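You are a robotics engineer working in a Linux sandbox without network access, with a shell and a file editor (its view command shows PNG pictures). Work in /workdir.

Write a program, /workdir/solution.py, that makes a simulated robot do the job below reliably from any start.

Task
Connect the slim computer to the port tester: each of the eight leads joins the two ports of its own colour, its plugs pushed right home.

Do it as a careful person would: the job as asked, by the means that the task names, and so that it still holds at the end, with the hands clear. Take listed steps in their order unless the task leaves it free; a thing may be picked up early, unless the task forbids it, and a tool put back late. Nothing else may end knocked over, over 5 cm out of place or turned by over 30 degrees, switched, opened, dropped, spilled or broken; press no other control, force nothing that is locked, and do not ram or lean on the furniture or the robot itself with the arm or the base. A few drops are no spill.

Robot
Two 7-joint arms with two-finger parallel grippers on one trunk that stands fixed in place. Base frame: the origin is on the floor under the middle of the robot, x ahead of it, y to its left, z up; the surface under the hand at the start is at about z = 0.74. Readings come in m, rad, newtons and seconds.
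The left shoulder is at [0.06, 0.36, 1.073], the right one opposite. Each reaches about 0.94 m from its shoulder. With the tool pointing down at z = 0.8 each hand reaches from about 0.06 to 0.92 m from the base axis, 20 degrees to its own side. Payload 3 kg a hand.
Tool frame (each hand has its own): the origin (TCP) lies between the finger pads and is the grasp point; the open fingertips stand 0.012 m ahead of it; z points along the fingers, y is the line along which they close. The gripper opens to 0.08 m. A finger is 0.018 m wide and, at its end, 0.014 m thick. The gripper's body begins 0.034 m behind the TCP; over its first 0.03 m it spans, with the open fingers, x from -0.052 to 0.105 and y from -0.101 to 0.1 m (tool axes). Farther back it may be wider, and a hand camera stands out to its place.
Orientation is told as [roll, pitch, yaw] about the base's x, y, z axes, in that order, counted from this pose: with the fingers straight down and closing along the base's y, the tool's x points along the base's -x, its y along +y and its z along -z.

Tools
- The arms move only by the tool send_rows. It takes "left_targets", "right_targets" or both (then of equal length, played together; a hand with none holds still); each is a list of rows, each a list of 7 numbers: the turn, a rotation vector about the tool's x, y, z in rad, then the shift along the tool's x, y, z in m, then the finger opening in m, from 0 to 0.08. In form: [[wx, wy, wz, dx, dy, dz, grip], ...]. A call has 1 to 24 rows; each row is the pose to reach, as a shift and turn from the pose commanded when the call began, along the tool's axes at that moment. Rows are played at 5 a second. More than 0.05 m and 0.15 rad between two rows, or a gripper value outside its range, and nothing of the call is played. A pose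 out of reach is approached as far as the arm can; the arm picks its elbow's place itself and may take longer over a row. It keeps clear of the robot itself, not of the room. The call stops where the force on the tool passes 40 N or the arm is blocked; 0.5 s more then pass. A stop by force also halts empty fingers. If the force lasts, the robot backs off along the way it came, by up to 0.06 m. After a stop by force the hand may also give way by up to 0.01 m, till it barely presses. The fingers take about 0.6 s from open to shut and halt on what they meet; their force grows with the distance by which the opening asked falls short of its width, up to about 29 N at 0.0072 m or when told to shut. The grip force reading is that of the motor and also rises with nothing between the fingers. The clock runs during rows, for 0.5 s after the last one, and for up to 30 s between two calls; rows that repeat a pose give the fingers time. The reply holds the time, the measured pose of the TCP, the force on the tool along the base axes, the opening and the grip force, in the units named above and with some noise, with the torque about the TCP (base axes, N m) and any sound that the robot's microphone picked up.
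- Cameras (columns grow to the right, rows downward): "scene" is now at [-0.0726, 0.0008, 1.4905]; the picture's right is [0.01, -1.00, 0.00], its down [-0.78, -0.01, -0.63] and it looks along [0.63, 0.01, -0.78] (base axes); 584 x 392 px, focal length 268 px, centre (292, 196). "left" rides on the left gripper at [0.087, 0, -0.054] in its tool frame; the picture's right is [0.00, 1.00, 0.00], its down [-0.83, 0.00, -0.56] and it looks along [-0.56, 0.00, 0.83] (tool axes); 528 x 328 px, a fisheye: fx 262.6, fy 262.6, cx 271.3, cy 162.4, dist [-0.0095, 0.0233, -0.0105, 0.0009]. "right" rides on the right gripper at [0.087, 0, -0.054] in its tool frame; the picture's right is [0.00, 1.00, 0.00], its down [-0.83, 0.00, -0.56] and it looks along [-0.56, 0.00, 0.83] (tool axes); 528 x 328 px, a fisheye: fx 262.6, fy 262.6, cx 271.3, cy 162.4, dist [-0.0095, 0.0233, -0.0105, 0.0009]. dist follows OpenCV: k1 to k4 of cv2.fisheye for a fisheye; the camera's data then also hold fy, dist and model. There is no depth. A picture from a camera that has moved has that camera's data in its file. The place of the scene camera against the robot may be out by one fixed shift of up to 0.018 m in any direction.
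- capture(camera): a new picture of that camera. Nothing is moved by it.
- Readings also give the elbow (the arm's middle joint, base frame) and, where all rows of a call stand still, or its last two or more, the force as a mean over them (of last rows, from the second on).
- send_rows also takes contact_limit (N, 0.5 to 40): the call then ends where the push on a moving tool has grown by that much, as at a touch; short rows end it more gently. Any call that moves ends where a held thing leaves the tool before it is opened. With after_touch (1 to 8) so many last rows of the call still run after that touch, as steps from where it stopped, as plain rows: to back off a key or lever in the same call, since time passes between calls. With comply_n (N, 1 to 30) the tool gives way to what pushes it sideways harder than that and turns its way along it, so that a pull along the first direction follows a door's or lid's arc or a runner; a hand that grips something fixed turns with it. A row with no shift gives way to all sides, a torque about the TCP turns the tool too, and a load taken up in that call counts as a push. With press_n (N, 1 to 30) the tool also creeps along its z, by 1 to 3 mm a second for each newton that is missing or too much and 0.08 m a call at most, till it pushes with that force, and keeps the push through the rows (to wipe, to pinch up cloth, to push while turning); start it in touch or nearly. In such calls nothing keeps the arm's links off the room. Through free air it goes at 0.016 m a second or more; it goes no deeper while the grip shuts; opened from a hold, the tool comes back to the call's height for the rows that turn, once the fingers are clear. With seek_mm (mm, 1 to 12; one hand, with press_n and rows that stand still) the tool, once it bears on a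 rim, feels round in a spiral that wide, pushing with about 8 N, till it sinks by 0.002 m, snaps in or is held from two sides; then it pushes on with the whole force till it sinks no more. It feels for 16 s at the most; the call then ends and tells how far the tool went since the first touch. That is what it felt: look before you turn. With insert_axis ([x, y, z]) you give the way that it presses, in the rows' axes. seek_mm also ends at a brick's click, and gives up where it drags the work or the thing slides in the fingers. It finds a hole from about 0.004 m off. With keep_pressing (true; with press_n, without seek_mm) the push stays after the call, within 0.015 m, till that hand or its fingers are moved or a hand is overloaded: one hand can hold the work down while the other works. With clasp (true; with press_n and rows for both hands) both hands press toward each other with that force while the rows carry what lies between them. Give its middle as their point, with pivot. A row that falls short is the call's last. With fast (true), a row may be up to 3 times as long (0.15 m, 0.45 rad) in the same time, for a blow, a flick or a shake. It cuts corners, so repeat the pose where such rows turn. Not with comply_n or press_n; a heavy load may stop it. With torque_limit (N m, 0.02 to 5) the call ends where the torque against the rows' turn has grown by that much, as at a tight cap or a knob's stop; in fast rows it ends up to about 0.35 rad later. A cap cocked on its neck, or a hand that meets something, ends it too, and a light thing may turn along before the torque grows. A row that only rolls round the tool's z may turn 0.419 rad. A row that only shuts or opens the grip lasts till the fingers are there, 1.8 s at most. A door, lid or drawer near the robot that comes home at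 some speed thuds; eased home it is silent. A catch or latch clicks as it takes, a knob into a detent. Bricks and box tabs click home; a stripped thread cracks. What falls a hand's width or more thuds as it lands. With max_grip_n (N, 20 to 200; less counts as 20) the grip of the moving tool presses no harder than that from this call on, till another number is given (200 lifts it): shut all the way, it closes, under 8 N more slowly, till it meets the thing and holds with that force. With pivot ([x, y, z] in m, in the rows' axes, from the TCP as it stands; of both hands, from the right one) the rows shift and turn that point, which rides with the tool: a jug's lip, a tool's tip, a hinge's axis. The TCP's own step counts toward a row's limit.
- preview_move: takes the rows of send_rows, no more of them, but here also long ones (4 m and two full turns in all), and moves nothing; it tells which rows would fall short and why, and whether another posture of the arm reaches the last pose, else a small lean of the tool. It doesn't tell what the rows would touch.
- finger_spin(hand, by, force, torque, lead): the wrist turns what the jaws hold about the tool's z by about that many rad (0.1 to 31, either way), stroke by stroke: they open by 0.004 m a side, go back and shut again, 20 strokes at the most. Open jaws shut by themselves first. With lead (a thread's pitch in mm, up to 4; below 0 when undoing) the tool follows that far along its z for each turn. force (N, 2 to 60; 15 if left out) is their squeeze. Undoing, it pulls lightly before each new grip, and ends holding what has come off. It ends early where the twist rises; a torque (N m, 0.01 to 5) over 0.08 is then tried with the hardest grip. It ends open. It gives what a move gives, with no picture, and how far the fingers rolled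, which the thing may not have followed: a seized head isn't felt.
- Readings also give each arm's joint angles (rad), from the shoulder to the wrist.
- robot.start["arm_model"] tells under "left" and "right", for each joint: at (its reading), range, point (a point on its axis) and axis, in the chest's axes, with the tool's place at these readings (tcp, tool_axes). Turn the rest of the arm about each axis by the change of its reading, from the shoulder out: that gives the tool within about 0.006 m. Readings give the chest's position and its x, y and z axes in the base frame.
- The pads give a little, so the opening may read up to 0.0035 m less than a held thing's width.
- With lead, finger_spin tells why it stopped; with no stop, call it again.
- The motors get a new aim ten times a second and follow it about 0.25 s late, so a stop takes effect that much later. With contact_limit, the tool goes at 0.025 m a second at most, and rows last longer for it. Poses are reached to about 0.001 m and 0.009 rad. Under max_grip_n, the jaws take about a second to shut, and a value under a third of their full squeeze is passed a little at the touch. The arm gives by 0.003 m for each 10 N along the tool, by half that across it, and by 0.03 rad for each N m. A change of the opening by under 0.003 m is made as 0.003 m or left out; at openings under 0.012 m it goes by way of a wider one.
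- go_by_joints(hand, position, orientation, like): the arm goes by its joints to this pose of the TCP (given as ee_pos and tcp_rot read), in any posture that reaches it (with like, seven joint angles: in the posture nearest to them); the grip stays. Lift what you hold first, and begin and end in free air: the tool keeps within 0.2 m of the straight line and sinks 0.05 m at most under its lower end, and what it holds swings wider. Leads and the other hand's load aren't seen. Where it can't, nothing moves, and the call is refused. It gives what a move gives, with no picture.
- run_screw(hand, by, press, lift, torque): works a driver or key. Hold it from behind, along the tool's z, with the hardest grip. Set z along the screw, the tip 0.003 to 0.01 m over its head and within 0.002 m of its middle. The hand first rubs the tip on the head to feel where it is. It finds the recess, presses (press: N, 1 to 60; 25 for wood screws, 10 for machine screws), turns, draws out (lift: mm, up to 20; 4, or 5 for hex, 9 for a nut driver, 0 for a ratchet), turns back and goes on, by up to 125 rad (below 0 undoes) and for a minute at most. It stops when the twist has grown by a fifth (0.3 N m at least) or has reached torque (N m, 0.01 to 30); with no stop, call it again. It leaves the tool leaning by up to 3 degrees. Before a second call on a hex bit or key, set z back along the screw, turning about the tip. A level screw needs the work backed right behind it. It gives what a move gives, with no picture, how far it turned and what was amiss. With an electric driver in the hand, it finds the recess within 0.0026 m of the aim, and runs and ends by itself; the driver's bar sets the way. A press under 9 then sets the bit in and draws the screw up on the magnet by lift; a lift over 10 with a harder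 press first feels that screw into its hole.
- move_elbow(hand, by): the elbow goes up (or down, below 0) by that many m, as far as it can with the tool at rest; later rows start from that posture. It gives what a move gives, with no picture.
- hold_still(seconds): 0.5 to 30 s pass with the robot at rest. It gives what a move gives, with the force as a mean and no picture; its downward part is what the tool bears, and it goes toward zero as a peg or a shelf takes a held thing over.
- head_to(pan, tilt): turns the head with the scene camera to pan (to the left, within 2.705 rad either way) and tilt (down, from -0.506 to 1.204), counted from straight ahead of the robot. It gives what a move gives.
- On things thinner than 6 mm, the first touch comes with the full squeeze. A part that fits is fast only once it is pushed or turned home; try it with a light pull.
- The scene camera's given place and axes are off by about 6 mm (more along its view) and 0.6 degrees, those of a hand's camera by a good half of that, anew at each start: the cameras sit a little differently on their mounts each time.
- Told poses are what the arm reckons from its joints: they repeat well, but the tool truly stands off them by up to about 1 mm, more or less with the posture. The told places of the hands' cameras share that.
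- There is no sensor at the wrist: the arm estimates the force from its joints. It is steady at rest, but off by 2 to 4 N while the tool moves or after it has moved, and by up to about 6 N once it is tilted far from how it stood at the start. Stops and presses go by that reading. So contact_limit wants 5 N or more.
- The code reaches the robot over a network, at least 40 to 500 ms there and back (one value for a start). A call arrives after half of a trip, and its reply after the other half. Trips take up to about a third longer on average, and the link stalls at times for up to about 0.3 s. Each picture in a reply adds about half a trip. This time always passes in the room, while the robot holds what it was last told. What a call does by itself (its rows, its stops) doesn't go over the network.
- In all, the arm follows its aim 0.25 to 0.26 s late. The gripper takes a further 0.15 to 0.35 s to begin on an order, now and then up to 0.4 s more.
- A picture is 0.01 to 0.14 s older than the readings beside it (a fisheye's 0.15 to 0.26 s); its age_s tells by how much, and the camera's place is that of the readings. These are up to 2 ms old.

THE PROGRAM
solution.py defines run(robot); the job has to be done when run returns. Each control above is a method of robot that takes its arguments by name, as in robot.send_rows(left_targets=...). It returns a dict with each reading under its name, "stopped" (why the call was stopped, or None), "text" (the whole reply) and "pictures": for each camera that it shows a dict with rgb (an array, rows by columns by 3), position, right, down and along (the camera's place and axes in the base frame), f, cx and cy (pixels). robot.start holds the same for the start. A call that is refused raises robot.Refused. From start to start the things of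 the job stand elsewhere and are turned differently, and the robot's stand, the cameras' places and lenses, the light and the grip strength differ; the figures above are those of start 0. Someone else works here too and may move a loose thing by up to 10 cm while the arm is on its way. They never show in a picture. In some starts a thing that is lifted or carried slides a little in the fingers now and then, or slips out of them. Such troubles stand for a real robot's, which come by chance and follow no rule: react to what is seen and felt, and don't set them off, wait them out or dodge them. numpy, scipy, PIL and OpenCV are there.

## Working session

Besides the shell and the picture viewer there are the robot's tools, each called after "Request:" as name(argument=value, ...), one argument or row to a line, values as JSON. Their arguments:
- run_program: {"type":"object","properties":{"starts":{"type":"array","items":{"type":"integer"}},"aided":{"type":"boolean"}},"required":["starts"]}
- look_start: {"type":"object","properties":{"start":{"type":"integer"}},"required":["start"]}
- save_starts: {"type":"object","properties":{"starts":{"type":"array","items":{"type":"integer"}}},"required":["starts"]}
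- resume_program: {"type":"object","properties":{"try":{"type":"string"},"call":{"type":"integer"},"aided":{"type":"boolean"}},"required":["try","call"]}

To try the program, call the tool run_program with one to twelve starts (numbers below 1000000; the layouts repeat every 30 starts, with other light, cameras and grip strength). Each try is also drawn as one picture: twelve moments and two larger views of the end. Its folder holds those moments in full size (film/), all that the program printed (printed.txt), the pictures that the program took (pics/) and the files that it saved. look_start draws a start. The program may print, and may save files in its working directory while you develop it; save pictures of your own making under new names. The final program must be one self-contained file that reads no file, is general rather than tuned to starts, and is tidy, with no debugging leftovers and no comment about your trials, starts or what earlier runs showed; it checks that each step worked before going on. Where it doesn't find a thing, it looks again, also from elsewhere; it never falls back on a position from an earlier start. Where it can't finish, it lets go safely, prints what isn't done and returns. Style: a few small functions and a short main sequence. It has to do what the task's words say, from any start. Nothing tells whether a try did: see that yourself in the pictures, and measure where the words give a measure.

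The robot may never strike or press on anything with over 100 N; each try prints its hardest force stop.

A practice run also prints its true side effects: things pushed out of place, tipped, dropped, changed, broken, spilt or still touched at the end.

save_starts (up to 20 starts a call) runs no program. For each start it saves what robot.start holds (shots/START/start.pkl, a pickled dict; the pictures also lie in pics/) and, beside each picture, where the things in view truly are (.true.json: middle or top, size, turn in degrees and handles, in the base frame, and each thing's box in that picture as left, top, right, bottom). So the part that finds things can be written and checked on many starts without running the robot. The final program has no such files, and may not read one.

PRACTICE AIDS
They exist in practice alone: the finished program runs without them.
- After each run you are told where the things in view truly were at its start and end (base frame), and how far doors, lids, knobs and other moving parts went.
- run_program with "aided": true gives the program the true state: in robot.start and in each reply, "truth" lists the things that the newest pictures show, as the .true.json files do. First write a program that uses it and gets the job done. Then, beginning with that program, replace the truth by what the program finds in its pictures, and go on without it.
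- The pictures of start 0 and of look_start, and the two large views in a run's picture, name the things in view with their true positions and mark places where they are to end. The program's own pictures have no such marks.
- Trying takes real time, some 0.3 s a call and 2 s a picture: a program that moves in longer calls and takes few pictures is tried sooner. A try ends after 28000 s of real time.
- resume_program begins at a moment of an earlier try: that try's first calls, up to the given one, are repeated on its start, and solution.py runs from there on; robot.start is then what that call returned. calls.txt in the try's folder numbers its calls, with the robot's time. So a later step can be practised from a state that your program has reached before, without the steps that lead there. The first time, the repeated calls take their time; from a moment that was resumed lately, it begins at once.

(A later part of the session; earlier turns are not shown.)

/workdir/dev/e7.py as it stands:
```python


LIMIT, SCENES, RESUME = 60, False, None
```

View /workdir/tmp/b.png

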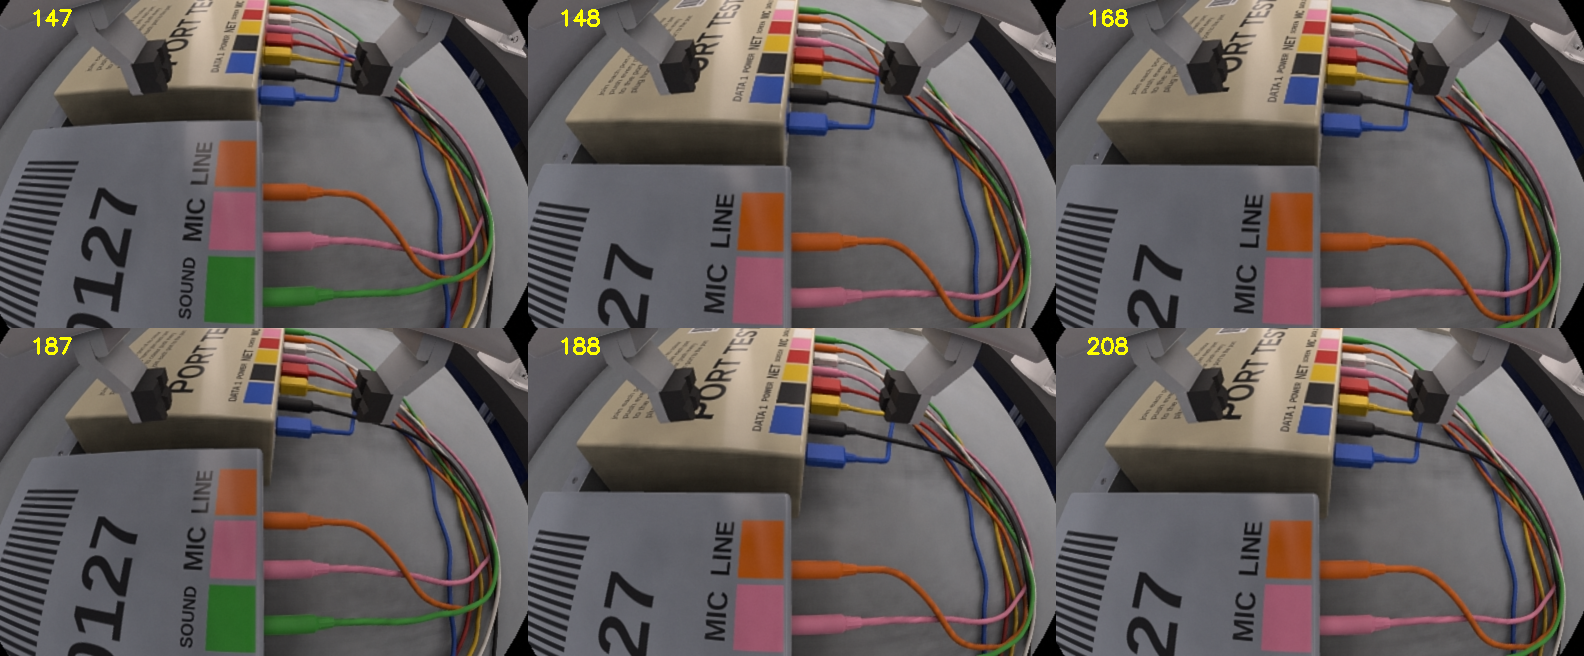

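```bash
cd /workdir/dev; wc -l p*.py e7.py dbg.py; cat p1_core.py p2_box.py
```

```text
  179 p1_core.py
  114 p2_box.py
  222 p3_plug.py
  232 p4_hand.py
  109 p5_look.py
  159 p6_ways.py
  304 p7_handle.py
  163 p8_main.py
   13 plans.py
    3 e7.py
   55 dbg.py
 1553 total
"""Join a computer and a port tester with eight colour-coded leads.

Lengths are in metres and poses are 4 x 4 matrices in the base frame. A box's frame lies in
the middle of its row of ports, x into the box and z up. A plug's frame lies on its shoulder
(where the body meets the metal tip), x toward the tip: when it is home, it is the port's frame.
"""
from collections import Counter, namedtuple
from contextlib import suppress

import cv2
import numpy as np
from scipy.ndimage import gaussian_filter1d, percentile_filter
from scipy.optimize import linear_sum_assignment
from scipy.sparse.csgraph import dijkstra
from scipy.spatial import cKDTree
from scipy.spatial.transform import Rotation

TABLE, ROOM = 0.74, 0.44
PORT_HEIGHT, PORT_PITCH = 0.042, 0.03
BOX_WIDTH, BOX_DEPTH, TOP = 0.266, 0.16, 0.0301
PATCH_SIDE, PATCH_LOW, PATCH_HIGH, TAG_NEAR, TAG_FAR = 0.0136, -0.014, 0.023, 0.0032, 0.0223
RELIEF_WIDTH, CABLE, LEAD, SAG, TAUT = 0.006, 0.004, 0.56, 1.1e-4, 7
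FINGER_THICK, FINGER_WIDE, FINGER_TIP, OPEN = 0.014, 0.018, 0.012, 0.08

Kind = namedtuple("Kind", "tint width height body tip round")
KINDS = {
    "black": Kind((0.34, 0.33, 0.33), 0.012, 0.012, 0.030, 0.010, True),
    "red": Kind((1.34, 0.42, 0.38), 0.020, 0.011, 0.028, 0.009, False),
    "blue": Kind((0.38, 0.63, 1.23), 0.016, 0.009, 0.028, 0.009, False),
    "white": Kind((1.55, 1.49, 1.41), 0.016, 0.009, 0.028, 0.009, False),
    "yellow": Kind((1.62, 1.32, 0.31), 0.015, 0.013, 0.026, 0.014, False),
    "green": Kind((0.58, 1.16, 0.52), 0.010, 0.010, 0.026, 0.014, True),
    "pink": Kind((1.52, 0.98, 1.14), 0.010, 0.010, 0.026, 0.014, True),
    "orange": Kind((1.53, 0.80, 0.32), 0.010, 0.010, 0.026, 0.014, True),
}
COLOURS = list(KINDS)
FINGERS_DOWN = np.diag([-1.0, 1.0, -1.0, 1.0])


# ---------------------------------------------------------------- geometry

def pose(x=0.0, y=0.0, z=0.0, roll=0.0, pitch=0.0, yaw=0.0):
    m = np.eye(4)
    m[:3, :3] = Rotation.from_euler("xyz", [roll, pitch, yaw]).as_matrix()
    m[:3, 3] = x, y, z
    return m


def twist(change):
    """The pose of a shift (three numbers) and a rotation vector (three more)."""
    m = np.eye(4)
    m[:3, :3] = cv2.Rodrigues(np.array(change[3:], float))[0]
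    m[:3, 3] = change[:3]
    return m


def between(a, b):
    """The shift and rotation vector that lead from pose a to pose b, in a's axes."""
    m = np.linalg.inv(a) @ b
    return np.r_[m[:3, 3], Rotation.from_matrix(m[:3, :3]).as_rotvec()]


def place(frame, points):
    return np.asarray(points, float) @ frame[:3, :3].T + frame[:3, 3]


def local(frame, points):
    return (np.asarray(points, float) - frame[:3, 3]) @ frame[:3, :3]


def angles(frame):
    return Rotation.from_matrix(frame[:3, :3]).as_euler("xyz")


def heading(frame):
    return np.arctan2(frame[1, 0], frame[0, 0])


def level(frame):
    return pose(*frame[:3, 3], yaw=heading(frame))


def raised(frame, height):
    return pose(z=height) @ frame


def apart(a, b):
    """The distance of two frames along the table."""
    return np.linalg.norm(a[:2, 3] - b[:2, 3])


def grid(xs, ys, zs):
    return np.stack(np.meshgrid(xs, ys, zs, indexing="ij"), -1).reshape(-1, 3)


def solve(misfit, spread, start=None, rounds=4):
    """Robust least squares for parameters that are expected within +-spread of zero."""
    spread = np.asarray(spread, float)
    x = np.zeros(len(spread)) if start is None else start / spread
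    for _ in range(rounds):
        r = misfit(x * spread)
        slope = np.stack([(misfit((x + e) * spread) - r) * 1e3 for e in np.eye(len(x)) * 1e-3], 1)
        weighted = slope / (1 + (r / 2) ** 2)[:, None]
        x = x - np.linalg.solve(slope.T @ weighted + np.eye(len(x)), weighted.T @ r + x)
    return x * spread


# ---------------------------------------------------------------- pictures

class View:
    """A hand camera's picture; `mount` corrects the told place of the camera."""

    def __init__(self, picture, mount):
        self.lens = picture
        self.rgb = picture["rgb"].astype(np.float32)
        axes = np.array([picture["right"], picture["down"], picture["along"]]).T
        self.told = pose(*picture["position"])
        self.told[:3, :3] = Rotation.from_matrix(axes).as_matrix()
        self.frame = self.told @ twist(mount)
        self.hidden = np.zeros(self.rgb.shape[:2], np.uint8)

    def project(self, points):
        p, k = local(self.frame, points), self.lens["dist"]
        r = np.hypot(p[..., 0], p[..., 1]) + 1e-12
        t = np.arctan2(r, p[..., 2])
        gain = t * np.polyval([k[3], k[2], k[1], k[0], 1], t * t) / r
        focal, centre = [self.lens["f"], self.lens["fy"]], [self.lens["cx"], self.lens["cy"]]
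        return p[..., :2] * gain[..., None] * focal + centre

    def shows(self, pixels):
        height, width = self.rgb.shape[:2]
        u, v = pixels[..., 0], pixels[..., 1]
        inside_lens = np.hypot(u - self.lens["cx"], v - self.lens["cy"]) < 1.03 * self.lens["f"]
        return inside_lens & (u > 2) & (u < width - 3) & (v > 2) & (v < height - 3)

    def hide(self, frame, xs, ys, zs):
        """Mark what a cuboid covers."""
        for low, high in zip(ys[:-1], ys[1:]):
            corners = self.project(place(frame, grid(xs, [low, high], zs)))
            cv2.fillConvexPoly(self.hidden, cv2.convexHull(np.int32(np.round(corners))), 1)

    def sample(self, pixels):
        rows = pixels.reshape(len(pixels), -1, 2).astype(np.float32)
        return cv2.remap(self.rgb, rows, None, cv2.INTER_CUBIC).reshape(*pixels.shape[:-1], 3)

    def colour_at(self, points):
        return self.sample(self.project(points))


def ramp(value, zero, one):
    return np.clip((value - zero) / (one - zero), 0, 1)


def chroma(rgb):
    """Hue and saturation as the angle and length of a complex number."""
    return np.asarray(rgb, np.float32) @ np.exp(2j * np.pi / 3 * np.arange(3)).astype(np.complex64)


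def likeness(rgb, grey):
    """How much each pixel looks like each lead's colour, given the table's grey."""
    seen = rgb / grey
    tints = np.array([kind.tint for kind in KINDS.values()], np.float32)
    shade = np.clip(seen.max(-1, keepdims=True) / 0.9, 0.45, 1)
    share = chroma(seen)[..., None] / chroma(tints) / shade
    like = ramp(abs(np.angle(share)), 0.27, 0.14) * ramp(abs(share), 0.15, 0.75)
    white = np.minimum(KINDS["white"].tint[0], 255 / grey[..., 0]).clip(1.08) - 1
    dull = ramp(abs(chroma(seen)) / (seen.mean(-1) + 0.3), 0.22, 0.14)
    like[..., COLOURS.index("white")] = dull * ramp((seen[..., 0] - 1) / white, 0.25, 0.7)
    like[..., COLOURS.index("black")] = dull * ramp(seen.mean(-1), 0.62, 0.42)
    return like.astype(np.float32)


def table_grey(rgb):
    """The commonest dull colour among the given pixels."""
    rgb = rgb.reshape(-1, 3)
    dull = rgb[(np.ptp(rgb, axis=1) < 0.3 * rgb.max(1)) & (rgb.max(1) > 45)]
    return np.median(dull, 0) if len(dull) else np.full(3, 128, np.float32)


# ---------------------------------------------------------------- the two boxes

SLOTS = np.array([(0, (3.5 - slot) * PORT_PITCH, 0) for slot in range(8)])
ON_PATCH = grid([0], [-0.009, 0.009], [-0.009, 0.008, 0.018])
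ON_TAG = grid([0.008, 0.018], [-0.009, 0.009], [TOP])
OFF_PATCH = np.array([(0, 0, -0.02), (0, 0, 0.027), (0.028, 0, TOP)])
LOOSE_BOX, KNOWN_BOX = [3e-3, 3e-3, 3e-3, 5e-3, 5e-3, 0.02], [3e-3, 3e-3, 1e-3, 3e-3, 1e-3, 0.02]
BOX_VIEWS = [(-0.05, 0, 0.13), (-0.03, 0, 0.06), (-0.06, -0.02, 0.07, 0, 0, 0.7), (-0.06, 0.02, 0.07, 0, 0, -0.7),
             (-0.05, 0, 0.09, 0, -0.4), (-0.06, 0, 0.09, 0.45, -0.1), (-0.06, 0, 0.09, -0.45, -0.1)]


def spot_box(view, near, wide=False):
    """The frame of the row of eight coloured patches near a frame, and how many it matched."""
    grey = table_grey(view.rgb[20:200])
    like = np.delete(likeness(view.rgb, grey), COLOURS.index("white"), -1)
    like = cv2.GaussianBlur(like, (0, 0), 1.5)
    marks = SLOTS[:, None] + np.vstack([ON_PATCH, ON_TAG, OFF_PATCH])
    weights = np.r_[np.full(10, 1 / 10), np.full(3, -1 / 5)].astype(np.float32)
    for reach, turn, count in [(0.16, 0.28, 73)] * wide + [(0.016, 0.09, 13), (0.004, 0.02, 7)]:
        shifts = grid(np.linspace(-reach, reach, count), np.linspace(-reach, reach, count // 2 + 1), [0])
        best = (-np.inf, near)
        for yaw in np.linspace(-turn, turn, 9):
            frame = near @ pose(yaw=yaw)
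            pixels = view.project(place(frame, shifts[:, None, None] + marks))
            u, v = (np.where(view.shows(pixels), pixels[..., i] + 0.5, 0).astype(int) for i in (0, 1))
            score = np.einsum("nspc,p->nsc", like[v, u], weights).max(1).sum(1)
            if score.max() > best[0]:
                best = (score.max(), frame @ pose(*shifts[score.argmax()]))
        near = best[1]
    return near, best[0]


def patch_rims():
    """Points on the borders of the patches on a box's face and top, each with its way out, its way along and a point inside."""
    rims = []
    for corner, up, length in ((np.array([0, 0, PATCH_LOW]), np.array([0, 0, 1]), PATCH_HIGH - PATCH_LOW),
                               (np.array([TAG_NEAR, 0, TOP]), np.array([1, 0, 0]), TAG_FAR - TAG_NEAR)):
        left, inside = np.array([0, 1, 0]), corner + up * (length - 0.006)
        for side in (1, -1):
            rims += [(corner + side * PATCH_SIDE * left + at * up, side * left, up, inside) for at in np.arange(0.003, length - 0.002, 0.006)]
            rims += [(corner + (side > 0) * length * up + at * left, side * up, left, inside) for at in np.linspace(-0.01, 0.01, 5)]
    return (np.array(rims) + SLOTS[:, None, None] * [[1], [0], [0], [1]]).reshape(-1, 4, 3).transpose(1, 0, 2)


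def patch_edges(view, box, reach):
    """Points on the patches' borders (box frame), with the pixel and the normal seen for each."""
    points, outward, along, inside = patch_rims()
    rays, pixels = local(box, view.frame[:3, 3]) - points, view.project(place(box, points))
    facing = abs((rays * np.cross(outward, along)).sum(1)) > 0.15 * np.linalg.norm(rays, axis=1)
    along = view.project(place(box, points + 1e-3 * along)) - pixels
    normals = along[:, ::-1] * (1, -1) / np.linalg.norm(along, axis=1, keepdims=True)
    normals *= np.sign(((view.project(place(box, points + 1e-3 * outward)) - pixels) * normals).sum(1))[:, None]
    inside = np.median(view.colour_at(place(box, inside[:, None] + grid([0], [-0.008, 0, 0.008], [0]))), 1)
    steps = np.arange(-reach - 2, reach + 2.1, 0.25)
    profile = view.sample(pixels[:, None] + steps[:, None] * normals[:, None])
    unlike = np.linalg.norm(profile - inside[:, None], axis=2)
    rise = gaussian_filter1d(unlike, 2.5, order=1)
    leaves_patch = unlike[:, :-16] < 0.45 * unlike[:, 16:]
    peak = (rise[:, 8:-8] * leaves_patch * np.exp(-(steps[8:-8] / reach) ** 2)).argmax(1) + 8
    before, top, after = (rise[np.arange(len(peak)), peak + i] for i in (-1, 0, 1))
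    offset = steps[peak] + 0.125 * (before - after) / np.minimum(before - 2 * top + after, -1e-6)
    good = facing & view.shows(pixels) & (top > 1.2) & (top >= np.maximum(before, after)) & (abs(offset) < reach)
    return points[good], (pixels + offset[:, None] * normals)[good], normals[good]


def edge_misfit(view, box, edges):
    points, pixels, normals = edges
    return ((view.project(place(box, points)) - pixels) * normals).sum(1) / 0.25


def fit_box(view, box, spread):
    """The box's frame fitted to one view, and how many edge points bear it out."""
    for reach in (6, 3, 2):
        edges = patch_edges(view, box, reach)
        box = box @ twist(solve(lambda x: edge_misfit(view, box @ twist(x), edges) * 2 / reach, spread))
    return box, int((abs(edge_misfit(view, box, edges)) < 2.5).sum())


def calibrate(views, boxes):
    """The camera's mount and the box's frame that agree with all the views of it."""
    edges = [patch_edges(view, box, 2) for view, box in zip(views, boxes)]
    guess = pose(*boxes[0][:2, 3], TABLE + PORT_HEIGHT, yaw=heading(boxes[0]))

    def misfit(x):
        for view in views:
            view.frame = view.told @ twist(x[:6])
        return np.concatenate([edge_misfit(v, guess @ twist(x[6:]), e) for v, e in zip(views, edges)])

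    x = None
    for noise in (60, 20, 6):
        x = solve(lambda x: misfit(x) / noise, [4e-3, 4e-3, 4e-3] + [7e-3] * 3 + [0.01, 0.01, 3e-3, 0.01, 0.02, 0.05], x)
    return x[:6], guess @ twist(x[6:]), np.median(abs(misfit(x))) * 0.25


def port_likeness(view, box):
    """How much the patches of each port look like each colour."""
    rgb = view.colour_at(place(box, SLOTS[:, None] + np.vstack([ON_PATCH, ON_TAG])))
    return likeness(rgb, table_grey(view.rgb[20:200])).mean(1)


def port_colours(view, box):
    return [COLOURS[i] for i in linear_sum_assignment(-port_likeness(view, box))[1]]


def agreement(view, box, order):
    """How well each port shows its colour, from 0 to 1."""
    return port_likeness(view, box)[range(8), [COLOURS.index(colour) for colour in order]]


def locate_box(view, near, order=None, wide=False):
    """The box's frame and its support, from a rough frame. Colours and edges settle which port is which."""
    near = spot_box(view, near, wide)[0]
    fits = [fit_box(view, near @ pose(y=slots * PORT_PITCH), LOOSE_BOX) for slots in range(-2, 3)]
    return max(fits, key=lambda fit: agreement(view, fit[0], order or port_colours(view, fit[0])).sum() + fit[1] / 50)
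```

```bash
cd /workdir/dev; cat p3_plug.py p4_hand.py
```

```text
# ---------------------------------------------------------------- the leads

Plug = namedtuple("Plug", "colour frame score")
CLEAR = 1.15


class Plan:
    """The table from straight above, each spot from the nearest view: what colour of lead lies where."""

    def __init__(self, views, edge, frame, xs, ys, step):
        self.frame = pose(*frame[:2, 3], TABLE + 0.007, yaw=heading(frame))
        self.step, self.corner = step, np.array([xs[0], ys[0]])
        xs, ys = np.arange(*xs, step), np.arange(*ys, step)
        self.points = place(self.frame, grid(xs, ys, [0])).reshape(len(xs), -1, 3)
        self.on_table = local(edge, self.points)[..., 0] > 0.001
        self.rgb = np.zeros(self.points.shape, np.float32); self.sum = 1e-30  # dbg
        likes, nearness = zip(*map(self.redraw, views))
        self.seen = np.float32(sum(nearness) > 0)
        self.like = sum(like * near[..., None] for like, near in zip(likes, nearness)) / (sum(nearness) + 1e-30)[..., None]
        disc = cv2.getStructuringElement(cv2.MORPH_ELLIPSE, (round(0.007 / step),) * 2)
        self.thick = cv2.morphologyEx(self.like, cv2.MORPH_OPEN, disc)

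    def redraw(self, view):
        pixels = view.project(self.points)
        seen = view.shows(pixels) & self.on_table
        u, v = pixels[seen].T.astype(int)
        seen[seen] = view.hidden[v, u] == 0
        rgb = np.clip(view.sample(pixels), 0, 255)
        away = np.linalg.norm(self.points[..., :2] - view.frame[:2, 3], axis=2)
        grey = table_grey(rgb[seen & (away < 0.25)])
        light = np.where(seen & (abs(chroma(rgb / grey)) < 0.06), rgb[..., 0] / grey[0], 1)
        sparse = percentile_filter(light[::8, ::8], 65, 13).clip(0.7, 1.3)
        light = cv2.resize(cv2.blur(sparse, (5, 5)), light.shape[::-1])
        w = (seen * np.exp(-away / 0.015))[..., None]; self.rgb = self.rgb + w * rgb; self.sum = self.sum + w  # dbg
        return likeness(rgb, light[..., None] * grey), np.float32(seen * np.exp(-away / 0.015))

    def cells(self, points):
        return ((local(self.frame, points)[..., 1::-1] - self.corner[::-1]) / self.step).astype(np.float32)

    def mark(self, plug):
        """Enter a plug's metal tip, which has no colour of its own, among the thick things."""
        kind, outline = KINDS[plug.colour], np.zeros(self.seen.shape, np.uint8)
        corners = place(plug.frame, grid([-0.005, kind.tip], np.array([-0.5, 0.5]) * (kind.width - 0.004), [0]))
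        cv2.fillConvexPoly(outline, cv2.convexHull(np.int32(self.cells(corners))), 1)
        self.thick[outline > 0, COLOURS.index(plug.colour)] = 1

    def read(self, layer, points):
        cells = self.cells(points)
        found = cv2.remap(layer, cells.reshape(len(cells), -1, 2), None, cv2.INTER_LINEAR)
        return found.reshape(points.shape[:-1] + layer.shape[2:])

    def foreign(self, layer, colour, points):
        """How much a layer shows of the other colours at these points."""
        return np.delete(self.read(layer, points), COLOURS.index(colour), -1).max(-1)

    def shows(self, plug):
        around = place(plug.frame, grid([-0.025, -0.012, 0.002], [-0.004, 0.004], [0]))
        return self.read(self.seen, around).min() > 0.5


def match_plug(plan, colour, middle):
    """The plug that best explains a thick spot of its colour."""
    kind, layer = KINDS[colour], np.ascontiguousarray(plan.like[..., COLOURS.index(colour)])
    xs, half = np.linspace(-kind.body / 2 + 0.002, kind.body / 2 - 0.002, 6), kind.width / 2
    body = grid(xs, np.linspace(0.002 - half, half - 0.002, 3), [0])
    flanks = grid(xs, [-half - 0.005, half + 0.005], [0])
    ahead = grid(kind.body / 2 + np.array([0.005, 0.012, 0.019]), [-0.003, 0, 0.003], [0])
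    onward = np.array([(kind.body / 2 + far * np.cos(t), far * np.sin(t), 0) for far in (0.018, 0.026) for t in np.linspace(-0.7, 0.7, 11)])
    shoulders = grid(-kind.body / 2 - np.array([0.012, 0.018]), [-0.007, 0.007], [0])
    cable = grid(-kind.body / 2 - np.array([0.008, 0.016, 0.024, 0.032]), [-0.002, 0, 0.002], [0])
    best = Plug(colour, pose(*middle), -1)
    for yaws, reach in ((np.arange(0, 6.28, 0.2), 0.01), (np.linspace(-0.12, 0.12, 9), 0.002)):
        frames = np.array([best.frame @ pose(yaw=yaw) for yaw in yaws])
        shifts = grid(np.linspace(-reach, reach, 9), np.linspace(-0.002, 0.002, 3), [0])

        def found(marks):
            points = np.einsum("fij,spj->fspi", frames[:, :3, :3], shifts[:, None] + marks) + best.frame[:3, 3]
            return plan.read(layer, points)

        trail = found(cable).reshape(len(yaws), -1, 4, 3).max(-1).mean(-1)
        goes_on = found(onward).reshape(len(yaws), -1, 2, 11).max(-1).min(-1)
        score = (found(body).mean(-1) + 0.5 * trail - found(flanks).mean(-1)
                 - 0.6 * found(ahead).mean(-1) - 0.4 * goes_on - 0.5 * found(shoulders).mean(-1))
        i, j = np.unravel_index(score.argmax(), score.shape)
        best = Plug(colour, frames[i] @ pose(*shifts[j]), float(score[i, j]))
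    frame = best.frame @ pose(kind.body / 2)
    frame[2, 3] = TABLE + kind.height / 2
    return best._replace(frame=frame)


def find_plugs(plan, colours):
    plugs, cells = [], round(0.03 / plan.step)
    for colour in colours:
        thick = cv2.GaussianBlur(plan.like[..., COLOURS.index(colour)], (0, 0), 0.004 / plan.step)
        for _ in range(12):
            row, column = np.unravel_index(thick.argmax(), thick.shape)
            if thick[row, column] < 0.45:
                break
            plugs.append(match_plug(plan, colour, plan.points[row, column]))
            cv2.circle(thick, (int(column), int(row)), cells, 0, -1)
    return [plug for plug in plugs if plug.score > 0.6 and plan.shows(plug)]


def trace(plan, colour, start):
    """Points on a lead's cable, and how far along it each lies from a start."""
    like, thick = (layer[..., COLOURS.index(colour)] for layer in (plan.like, plan.thick))
    thin = (cv2.blur(like, (3, 3)) > 0.3) & (cv2.dilate(thick, np.ones((5, 5))) < 0.3)
    points = np.vstack([start[:3, 3], plan.points[::3, ::3][thin[::3, ::3]]])
    tree = cKDTree(points[:, :2])
    along = dijkstra(tree.sparse_distance_matrix(tree, 0.03, output_type="coo_matrix").tocsr(), indices=0)
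    return points[np.isfinite(along)], along[np.isfinite(along)]


def cable_of(plan, plug):
    return trace(plan, plug.colour, plug.frame @ pose(-0.04))


def plug_corners(kind):
    """The corners of a plug's body: a cylinder or a cuboid, with bevelled edges."""
    if kind.round:
        ring = np.exp(1j * np.arange(16) * np.pi / 8) * kind.width / 2
        return np.array([(x, at.real, at.imag) for x in (-0.0003, 0.0003 - kind.body) for at in ring])
    half = np.array([kind.body, kind.width, kind.height]) / 2
    signs = grid(*[[-1, 1]] * 3)
    return (signs[:, None] * (half - 0.0012 * (1 - np.eye(3)))).reshape(-1, 3) - (kind.body / 2, 0, 0)


def plug_tone(rgb, grey, colour):
    """A measure of each pixel that is about one higher on a plug's body than beside it."""
    light = (rgb / grey).mean(-1)
    if colour in ("black", "white"):
        return -1.5 * light.clip(0, 0.8) if colour == "black" else 2 * np.log(light.clip(0.7))
    return likeness(rgb, grey)[..., COLOURS.index(colour)]


def plug_edges(view, plug, reach):
    """Points on the outline of a plug's body (its frame), with the pixel and the normal seen for each."""
    kind = KINDS[plug.colour]
    corners = plug_corners(kind)
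    flat = view.project(place(plug.frame, corners))
    ring = cv2.convexHull(np.float32(flat), returnPoints=False)[:, 0]
    ring = np.r_[ring, ring[0]]
    lengths = np.r_[0, np.linalg.norm(np.diff(flat[ring], axis=0), axis=1).cumsum()]
    marks = np.arange(0.5, 64) / 64 * lengths[-1]
    points = np.stack([np.interp(marks, lengths, corners[ring, i]) for i in range(3)], 1)
    along = np.diff(flat[ring], axis=0)[np.searchsorted(lengths, marks) - 1]
    normals = along[:, ::-1] * (1, -1) / np.linalg.norm(along, axis=1, keepdims=True)
    pixels = view.project(place(plug.frame, points))
    normals *= np.sign(((pixels - flat.mean(0)) * normals).sum(1))[:, None]
    steps = np.arange(-reach, reach + 0.1, 0.25)
    profile = view.sample(pixels[:, None] + steps[:, None] * normals[:, None])
    around = view.colour_at(place(plug.frame, grid(np.linspace(-0.06, 0.03, 12), np.linspace(-0.05, 0.05, 12), [0])))
    fall = np.maximum(-gaussian_filter1d(plug_tone(profile, table_grey(around), plug.colour), 2, order=1, mode="nearest"), 1e-6)
    offset = fall ** 4 @ steps / (fall ** 4).sum(1)
    beside_relief = (points[:, 0] > 0.0013 - kind.body) | (abs(points[:, 1]) > 0.0045)
    good = (fall.max(1) > 0.025) & (abs(offset) < 0.8 * reach) & beside_relief
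    return points[good], (pixels + offset[:, None] * normals)[good], normals[good]


def fit_plug(views, plug):
    """The plug, flat or on its edge, fitted to its outline in several views; its score is the share of the outline found."""
    kind = KINDS[plug.colour]
    guesses = [pose(0.002), pose(-0.004)] + [pose(z=(kind.width - kind.height) / 2, roll=np.pi / 2)] * (not kind.round)
    return max((fit_outline(views, plug._replace(frame=plug.frame @ guess)) for guess in guesses), key=lambda fit: fit.score)


def fit_outline(views, plug):
    spread = [3e-3, 3e-3, 2e-3, 1e-4 if KINDS[plug.colour].round else 0.08, 0.06, 0.1, 0.5]
    guess, change = plug.frame, np.zeros(7)
    for reach in (8, 6, 4, 3):
        edges = [plug_edges(view, plug, reach) for view in views]

        def misfit(x):
            return np.concatenate([edge_misfit(v, guess @ twist(x[:6]), e) + 4 * (x[6] - 0.45) for v, e in zip(views, edges)]) / reach

        change = solve(misfit, spread, change, rounds=3)
        found = (abs(misfit(change)) < 1.5).sum() / 64 / len(views)
        plug = Plug(plug.colour, guess @ twist(change[:6]), found - 0.1 * abs(change[6]))
    return plug


def front_edge(view, plug):
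    """How much higher a held plug's front edge is seen than expected, its slope, and how far it is from straight."""
    kind = KINDS[plug.colour]
    across, heights = np.linspace(-1, 1, 15) * (kind.width / 2 - 0.003), np.arange(-0.007, 0.007, 0.0001)
    crown = np.sqrt(kind.width ** 2 / 4 - across ** 2) if kind.round else np.full(15, kind.height / 2)
    points = grid([-0.0003 if kind.round else -0.0012], across, heights).reshape(15, -1, 3) + crown[:, None, None] * (0, 0, 1)
    rgb = view.colour_at(place(plug.frame, points))
    if plug.colour in ("black", "white"):
        unlike = np.linalg.norm(rgb - np.median(rgb[5:10, 20:45], (0, 1)), axis=2)
    else:
        unlike = -(chroma(rgb) / chroma(kind.tint)).real
    rise = gaussian_filter1d(unlike, 3, order=1).clip(1e-6)
    typical = np.median(rise, 0)
    first = np.argmax(typical > 0.4 * typical.max())
    height = heights[first + typical[first:first + 8].argmax()]
    weight = (rise * np.exp(-((heights - height) / 0.0012) ** 2)) ** 4
    found = weight @ heights / weight.sum(1)
    line = solve(lambda x: (x[0] + x[1] * across - found) / 6e-5, [0.005, 0.3], np.array([height, 0]), rounds=8)
    return *line, np.median(abs(line[0] + line[1] * across - found))


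def port_gap(view, port, colour):
    """How far a plug stands out of its port, by a jack's front edge or a wider body's rear edge; None if it is gone."""
    kind, outs = KINDS[colour], np.arange(-0.002, 0.012, 0.0002)
    across, top, jack = np.linspace(-1, 1, 11) * (kind.width / 2 - 0.001), [kind.height / 2 - 0.002], kind.width < 0.011
    grey = table_grey(view.colour_at(place(port, grid(np.linspace(-0.1, -0.01, 10), np.linspace(-0.05, 0.05, 10), [-PORT_HEIGHT]))))
    body = view.colour_at(place(port, grid(-np.arange(0.012, 0.026, 0.001), across, top)))
    note("   body", colour, round(float(likeness(body, grey)[:, COLOURS.index(colour)].mean()), 2))  # dbg
    if likeness(body, grey)[:, COLOURS.index(colour)].mean() < 0.35:
        return None
    rgb = view.colour_at(place(port, grid(-outs - (0 if jack else kind.body), across, top))).reshape(len(outs), -1, 3)
    rise = gaussian_filter1d(plug_tone(rgb, grey, colour).mean(1), 2, order=1, mode="nearest")
    return outs[rise.argmax() if jack else rise.argmin()]


def on_edge(plug):
    return abs(plug.frame[2, 1]) > 0.7


def standing_height(plug):
    return KINDS[plug.colour].width if on_edge(plug) else KINDS[plug.colour].height
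# ---------------------------------------------------------------- the hands

ARM, WRIST, POSTURE = 0.716, (0.088, 0.207), [-0.7, -0.3, 0.8, 2.3, 0.35, 0.9, -0.3]
HULL = np.vstack([grid([-0.016, 0.016], np.linspace(-0.095, 0.095, 13), [0.033]),
                  grid([-0.025, 0.025], np.linspace(-0.103, 0.103, 13), [0.052]),
                  grid([-0.032, 0.032], np.linspace(-0.103, 0.103, 13), [0.075]),
                  grid([-0.07, -0.05, 0.03, 0.054], [-0.024, 0, 0.024], [0.044]),
                  np.linspace((-0.088, -0.026, 0.044), (-0.108, -0.026, 0.062), 5),
                  np.linspace((-0.088, 0.026, 0.044), (-0.108, 0.026, 0.062), 5),
                  grid([-0.01, 0.01], [-0.027, 0.027], [-0.012, 0.005]), grid([-0.01, 0.01], [-0.04, 0.04], [0.02])])


class Stuck(Exception):
    """The job cannot go on."""


class Hand:
    """One arm with its camera and its box. Its frame has x ahead of the camera and z up the hand."""

    def __init__(self, robot, side):
        self.robot, self.side, self.out = robot, side, 1 if side == "left" else -1
        self.shoulder = pose(*np.add(robot.start["chest position"], robot.start["arm_model"][side]["point"][0]))
        self.other = self.box = self.first_box = self.edge = None
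        self.mount, self.order, self.home = np.zeros(6), [], set()
        self.grip, self.lead, self.held, self.pinned = OPEN, None, None, None
        self.heard, self.tries, self.tried, self.lies = set(), Counter(), [], {}
        self.read(robot.start)
        self.aim, self.yaw = self.tool, heading(self.tool)

    def read(self, reply):
        self.tool = pose(*reply[f"{self.side}_ee_pos"], *reply[f"{self.side}_tcp_rot"])
        self.force = np.array(reply[f"{self.side}_wrist_force"])
        self.width, self.joints = reply[f"{self.side}_width"], np.array(reply[f"{self.side}_joint angles"])
        self.listen(reply)

    def listen(self, reply):
        """A plug snaps as it goes home and pops as it comes out."""
        sounds = "".join(line for line in reply["text"].splitlines() if line.startswith("heard"))
        self.heard.update(sound for sound in ("snap", "pop") if sound in sounds)

    def bearing(self, frame):
        """The direction from the shoulder to a pose."""
        ahead, aside = frame[:2, 3] - self.shoulder[:2, 3]
        return np.arctan2(aside, ahead)

    def reaches(self, frame, margin=0.005):
        """Whether the arm is long enough for a pose, going by where its wrist would be."""
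        x, y, z = local(frame, self.shoulder[:3, 3])
        return np.hypot(np.hypot(x, y) - WRIST[0], z - WRIST[1]) < ARM - margin

    def leaning(self, frame):
        """The pose, leaning toward the shoulder as far as it must to be within reach."""
        pivot = pose(*frame[:3, 3], yaw=self.bearing(frame))
        leaned = (pivot @ pose(pitch=-lean) @ np.linalg.inv(pivot) @ frame for lean in np.arange(0, 0.6, 0.02))
        return next((option for option in leaned if self.reaches(option, 0)), frame)

    def numbers(self, frame, last_yaw=0.0):
        """A pose as six numbers, with the yaw counted so that the wrist gets there from the last one."""
        roll, pitch, yaw = angles(frame)
        yaws = yaw + 2 * np.pi * np.arange(-1, 2)
        strain = np.maximum(abs(self.out * (yaws - self.bearing(frame)) + 0.6) - 2.9, 0)
        return np.array([*frame[:3, 3], roll, pitch, yaws[np.argmin(abs(yaws - last_yaw) + 12 * strain)]])

    def rows(self, frames):
        changes = [between(self.aim @ FINGERS_DOWN, frame @ FINGERS_DOWN) for frame in frames]
        return [[*map(float, change[3:]), *map(float, change[:3]), float(self.grip)] for change in changes]

    def played(self, frames, reply):
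        """Take in the reply to these poses; tell whether the hand went all the way."""
        self.read(reply)
        short = "out of reach" in reply["text"] and np.linalg.norm(between(frames[-1], self.tool)) > 0.003
        self.aim = self.tool if reply["stopped"] or short else frames[-1]
        self.yaw = np.unwrap([self.yaw, *map(heading, frames), heading(self.aim)])[-1]
        return not (reply["stopped"] or short)

    def go(self, *frames, **how):
        return move({self: frames}, **how)

    def reach(self, goal):
        """Go to a pose in free air and take out what the arm misses it by."""
        arrived = self.go(goal, step=0.02, rest=1)
        miss = between(self.aim, self.tool)
        if arrived and (np.linalg.norm(miss[:3]) > 0.0009 or np.linalg.norm(miss[3:]) > 0.012):
            self.aim = self.aim @ twist(0.7 * miss)
            arrived = self.go(goal, rest=1)
        return arrived

        self.grip = opening
        return self.go(self.aim, rest=3)

    def above(self, height):
        """The present pose, at least so high over the table."""
        return raised(self.aim, max(TABLE + height - self.aim[2, 3], 0))

    def look(self):
        reply = self.robot.capture(camera=self.side)
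        self.listen(reply)
        view = View(reply["pictures"][self.side], self.mount)
        for side in (1, -1):
            span = side * (self.width / 2 + np.array([-0.002, FINGER_THICK + 0.003]))
            view.hide(self.tool, [-0.011, 0.011], span, [-FINGER_TIP - 0.002, 0.01])
            view.hide(self.tool, [-0.011, 0.011], span + side * 0.012, [0.006, 0.04])
        return view

    def port(self, colour):
        return self.box @ pose(*SLOTS[self.order.index(colour)])

    def lead_end(self, colour):
        """Where the cable of a lead ends on this hand's side, as last known."""
        if self.held:
            return self.aim @ pose(-0.02)
        if colour in self.home:
            return self.port(colour) @ pose(-0.06)
        return self.lies.get(colour, self.box @ pose(-0.2)) @ pose(-0.04)

    def pins(self, colour):
        """Whether one of the boxes stands on a lead."""
        return colour in (self.pinned, self.other.pinned)

    def pull(self):
        """How hard the lead in hand may be drawn: least when its other end is home, more when it has snagged before."""
        if self.lead in self.other.home:
            return TAUT
        return min(TAUT + 2 * self.tries[self.lead, "snag"], 2 * TAUT) if self.home or self.other.home else 3 * TAUT

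    def middle(self):
        """The frame on the table between the two boxes' faces."""
        return pose(*(self.box[:2, 3] + self.other.box[:2, 3]) / 2, TABLE, yaw=0 if self.edge is None else heading(self.edge))

    def off_shoulder(self, frame, least=0.28):
        """The pose, moved ahead if the arm cannot fold that far."""
        ahead, aside = frame[:2, 3] - self.shoulder[:2, 3]
        return pose(max(np.sqrt(max(least ** 2 - aside ** 2, 0)) - ahead, 0)) @ frame

    def fits(self, frame, margin=0.0):
        """Whether the hand can stand at a pose, clear of the boxes, their plugs and the things at the sides."""
        hull = place(frame, HULL)
        for hand in (self, self.other):
            x, y, z = local(hand.box, hull).T
            if ((x > -0.002 - margin) & (x < BOX_DEPTH) & (abs(y) < BOX_WIDTH / 2 + 0.003 + margin) & (z < TOP + 0.003)).any():
                return False
            for colour in hand.home:
                aside = abs(y - SLOTS[hand.order.index(colour), 1])
                if ((x > -0.034 - margin) & (x < 0) & (aside < 0.016 + margin) & (z < KINDS[colour].height / 2 + 0.001)).any():
                    return False
        within = abs(local(self.middle(), hull)[:, 1]).max() < ROOM + 0.04 - margin
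        return within and apart(frame, self.shoulder) > 0.225 + margin and self.reaches(frame, 0)


def move(routes, step=0.045, rest=0, **limits):
    """Take each hand through its poses, all in step; tell whether they got there."""
    hands = list(routes)
    tracks = {hand: [np.r_[hand.aim[:3, 3], angles(hand.aim)[:2], hand.yaw]] for hand in hands}
    for goals in zip(*routes.values()):
        legs = {hand: hand.numbers(hand.leaning(goal), tracks[hand][-1][5]) - tracks[hand][-1] for hand, goal in zip(hands, goals)}
        count = max(int(max(np.linalg.norm(leg[:3]) / step, abs(leg[3:]).sum() / 0.14)) + 1 for leg in legs.values())
        for hand, leg in legs.items():
            tracks[hand] += [tracks[hand][-1] + leg * (i + 1) / count for i in range(count)]
    tracks = {hand: [pose(*at) for at in track[1:] + track[-1:] * rest] for hand, track in tracks.items()}
    for first in range(0, len(tracks[hands[0]]), 22):
        parts = {hand: track[first:first + 22] for hand, track in tracks.items()}
        reply = hands[0].robot.send_rows(**{f"{h.side}_targets": h.rows(part) for h, part in parts.items()}, **limits)
        if not all([hand.played(part, reply) for hand, part in parts.items()]):
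            return False
    return True


def haul(routes, step=0.02):
    """Move with a lead in tow; if it goes taut, stop and give it some slack."""
    starts = {hand: hand.aim for hand in routes}
    if move(routes, step, contact_limit=max(hand.pull() for hand in routes)):
        return True
    for hand in routes:
        hand.tries[hand.lead, "snag"] += 1
    note("TAUT", *[x for h in routes for x in (h.side, h.numbers(starts[h])[:3].round(3), h.numbers(h.aim).round(3), h.force)])  # dbg
    for h in routes: h.look()  # dbg
    move({hand: [pose(*0.25 * (start - hand.aim)[:3, 3]) @ hand.aim] for hand, start in starts.items()}, step=0.02)
    return False


def parking_spot(hand):
    return pose(0.48, hand.out * 0.5, TABLE + 0.28)


def park(*hands):
    """Take the hands out of the way, and the arms back to their usual posture."""
    move({hand: [hand.above(0.2), parking_spot(hand)] for hand in hands}, step=0.04)
    for hand in hands:
        if abs(hand.joints - POSTURE).max() > 0.9:
            with suppress(hand.robot.Refused):
                position = parking_spot(hand)[:3, 3].tolist()
                hand.read(hand.robot.go_by_joints(hand=hand.side, position=position, orientation=[0, 0, 0], like=POSTURE))
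                hand.aim, hand.yaw = hand.tool, heading(hand.tool)


def box_looks(hand):
    return [pose(x, hand.out * y, TABLE + 0.26) for x, y in ((0.55, 0.16), (0.62, 0.1), (0.48, 0.22), (0.66, 0.2))]


def study_box(hand, first_look):
    """Find the hand's box, read its colours and calibrate the camera on it."""
    hand.go(first_look, rest=2)
    box, score = spot_box(hand.look(), pose(*first_look[:2, 3] + (0.12, 0), TABLE + PORT_HEIGHT), wide=True)
    if score < 3 or hand.out * box[1, 3] < 0:
        return False
    views, boxes, order = [], [], None
    for stand in BOX_VIEWS:
        hand.go(level(box) @ pose(*stand), rest=2)
        views.append(hand.look())
        boxes.append(locate_box(views[-1], boxes[0] if boxes else box, order)[0])
        box = pose(*boxes[0][:2, 3], TABLE + PORT_HEIGHT, yaw=heading(boxes[0]))
        order = port_colours(views[0], boxes[0])
    hand.go(hand.above(0.2))
    mount, box, error = calibrate(views, boxes)
    note(hand.side, round(score, 1), "".join(c[:3] for c in order), np.round(mount * 1000, 1), hand.numbers(box), round(error, 2), np.max([agreement(v, box, order) for v in views], 0).round(1))  # dbg
    if error < 0.45 and agreement(views[0], box, order).mean() > 0.6 and abs(box[2, 3] - TABLE - PORT_HEIGHT) < 0.016:
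        hand.mount, hand.box, hand.first_box, hand.order = mount, box, box, order
    return hand.box is not None


def follow_box(hand, view):
    """Bring the box's frame up to date, searching ever wider; tell whether the view shows the box."""
    box, support = fit_box(view, hand.box, KNOWN_BOX)
    for yaw, enough in ((0, 90), (0.55, 45), (-0.55, 45)):
        if support < enough or agreement(view, box, hand.order).mean() < 0.3:
            box, support = locate_box(view, hand.box @ pose(yaw=yaw), hand.order, wide=True)
    note("box", hand.side, support, np.round(between(hand.box, box) * 1000, 1), round(float(agreement(view, box, hand.order).mean()), 2))  # dbg
    if support < 45 or agreement(view, box, hand.order).mean() < 0.3:
        return False
    hand.box = box
    return True
```

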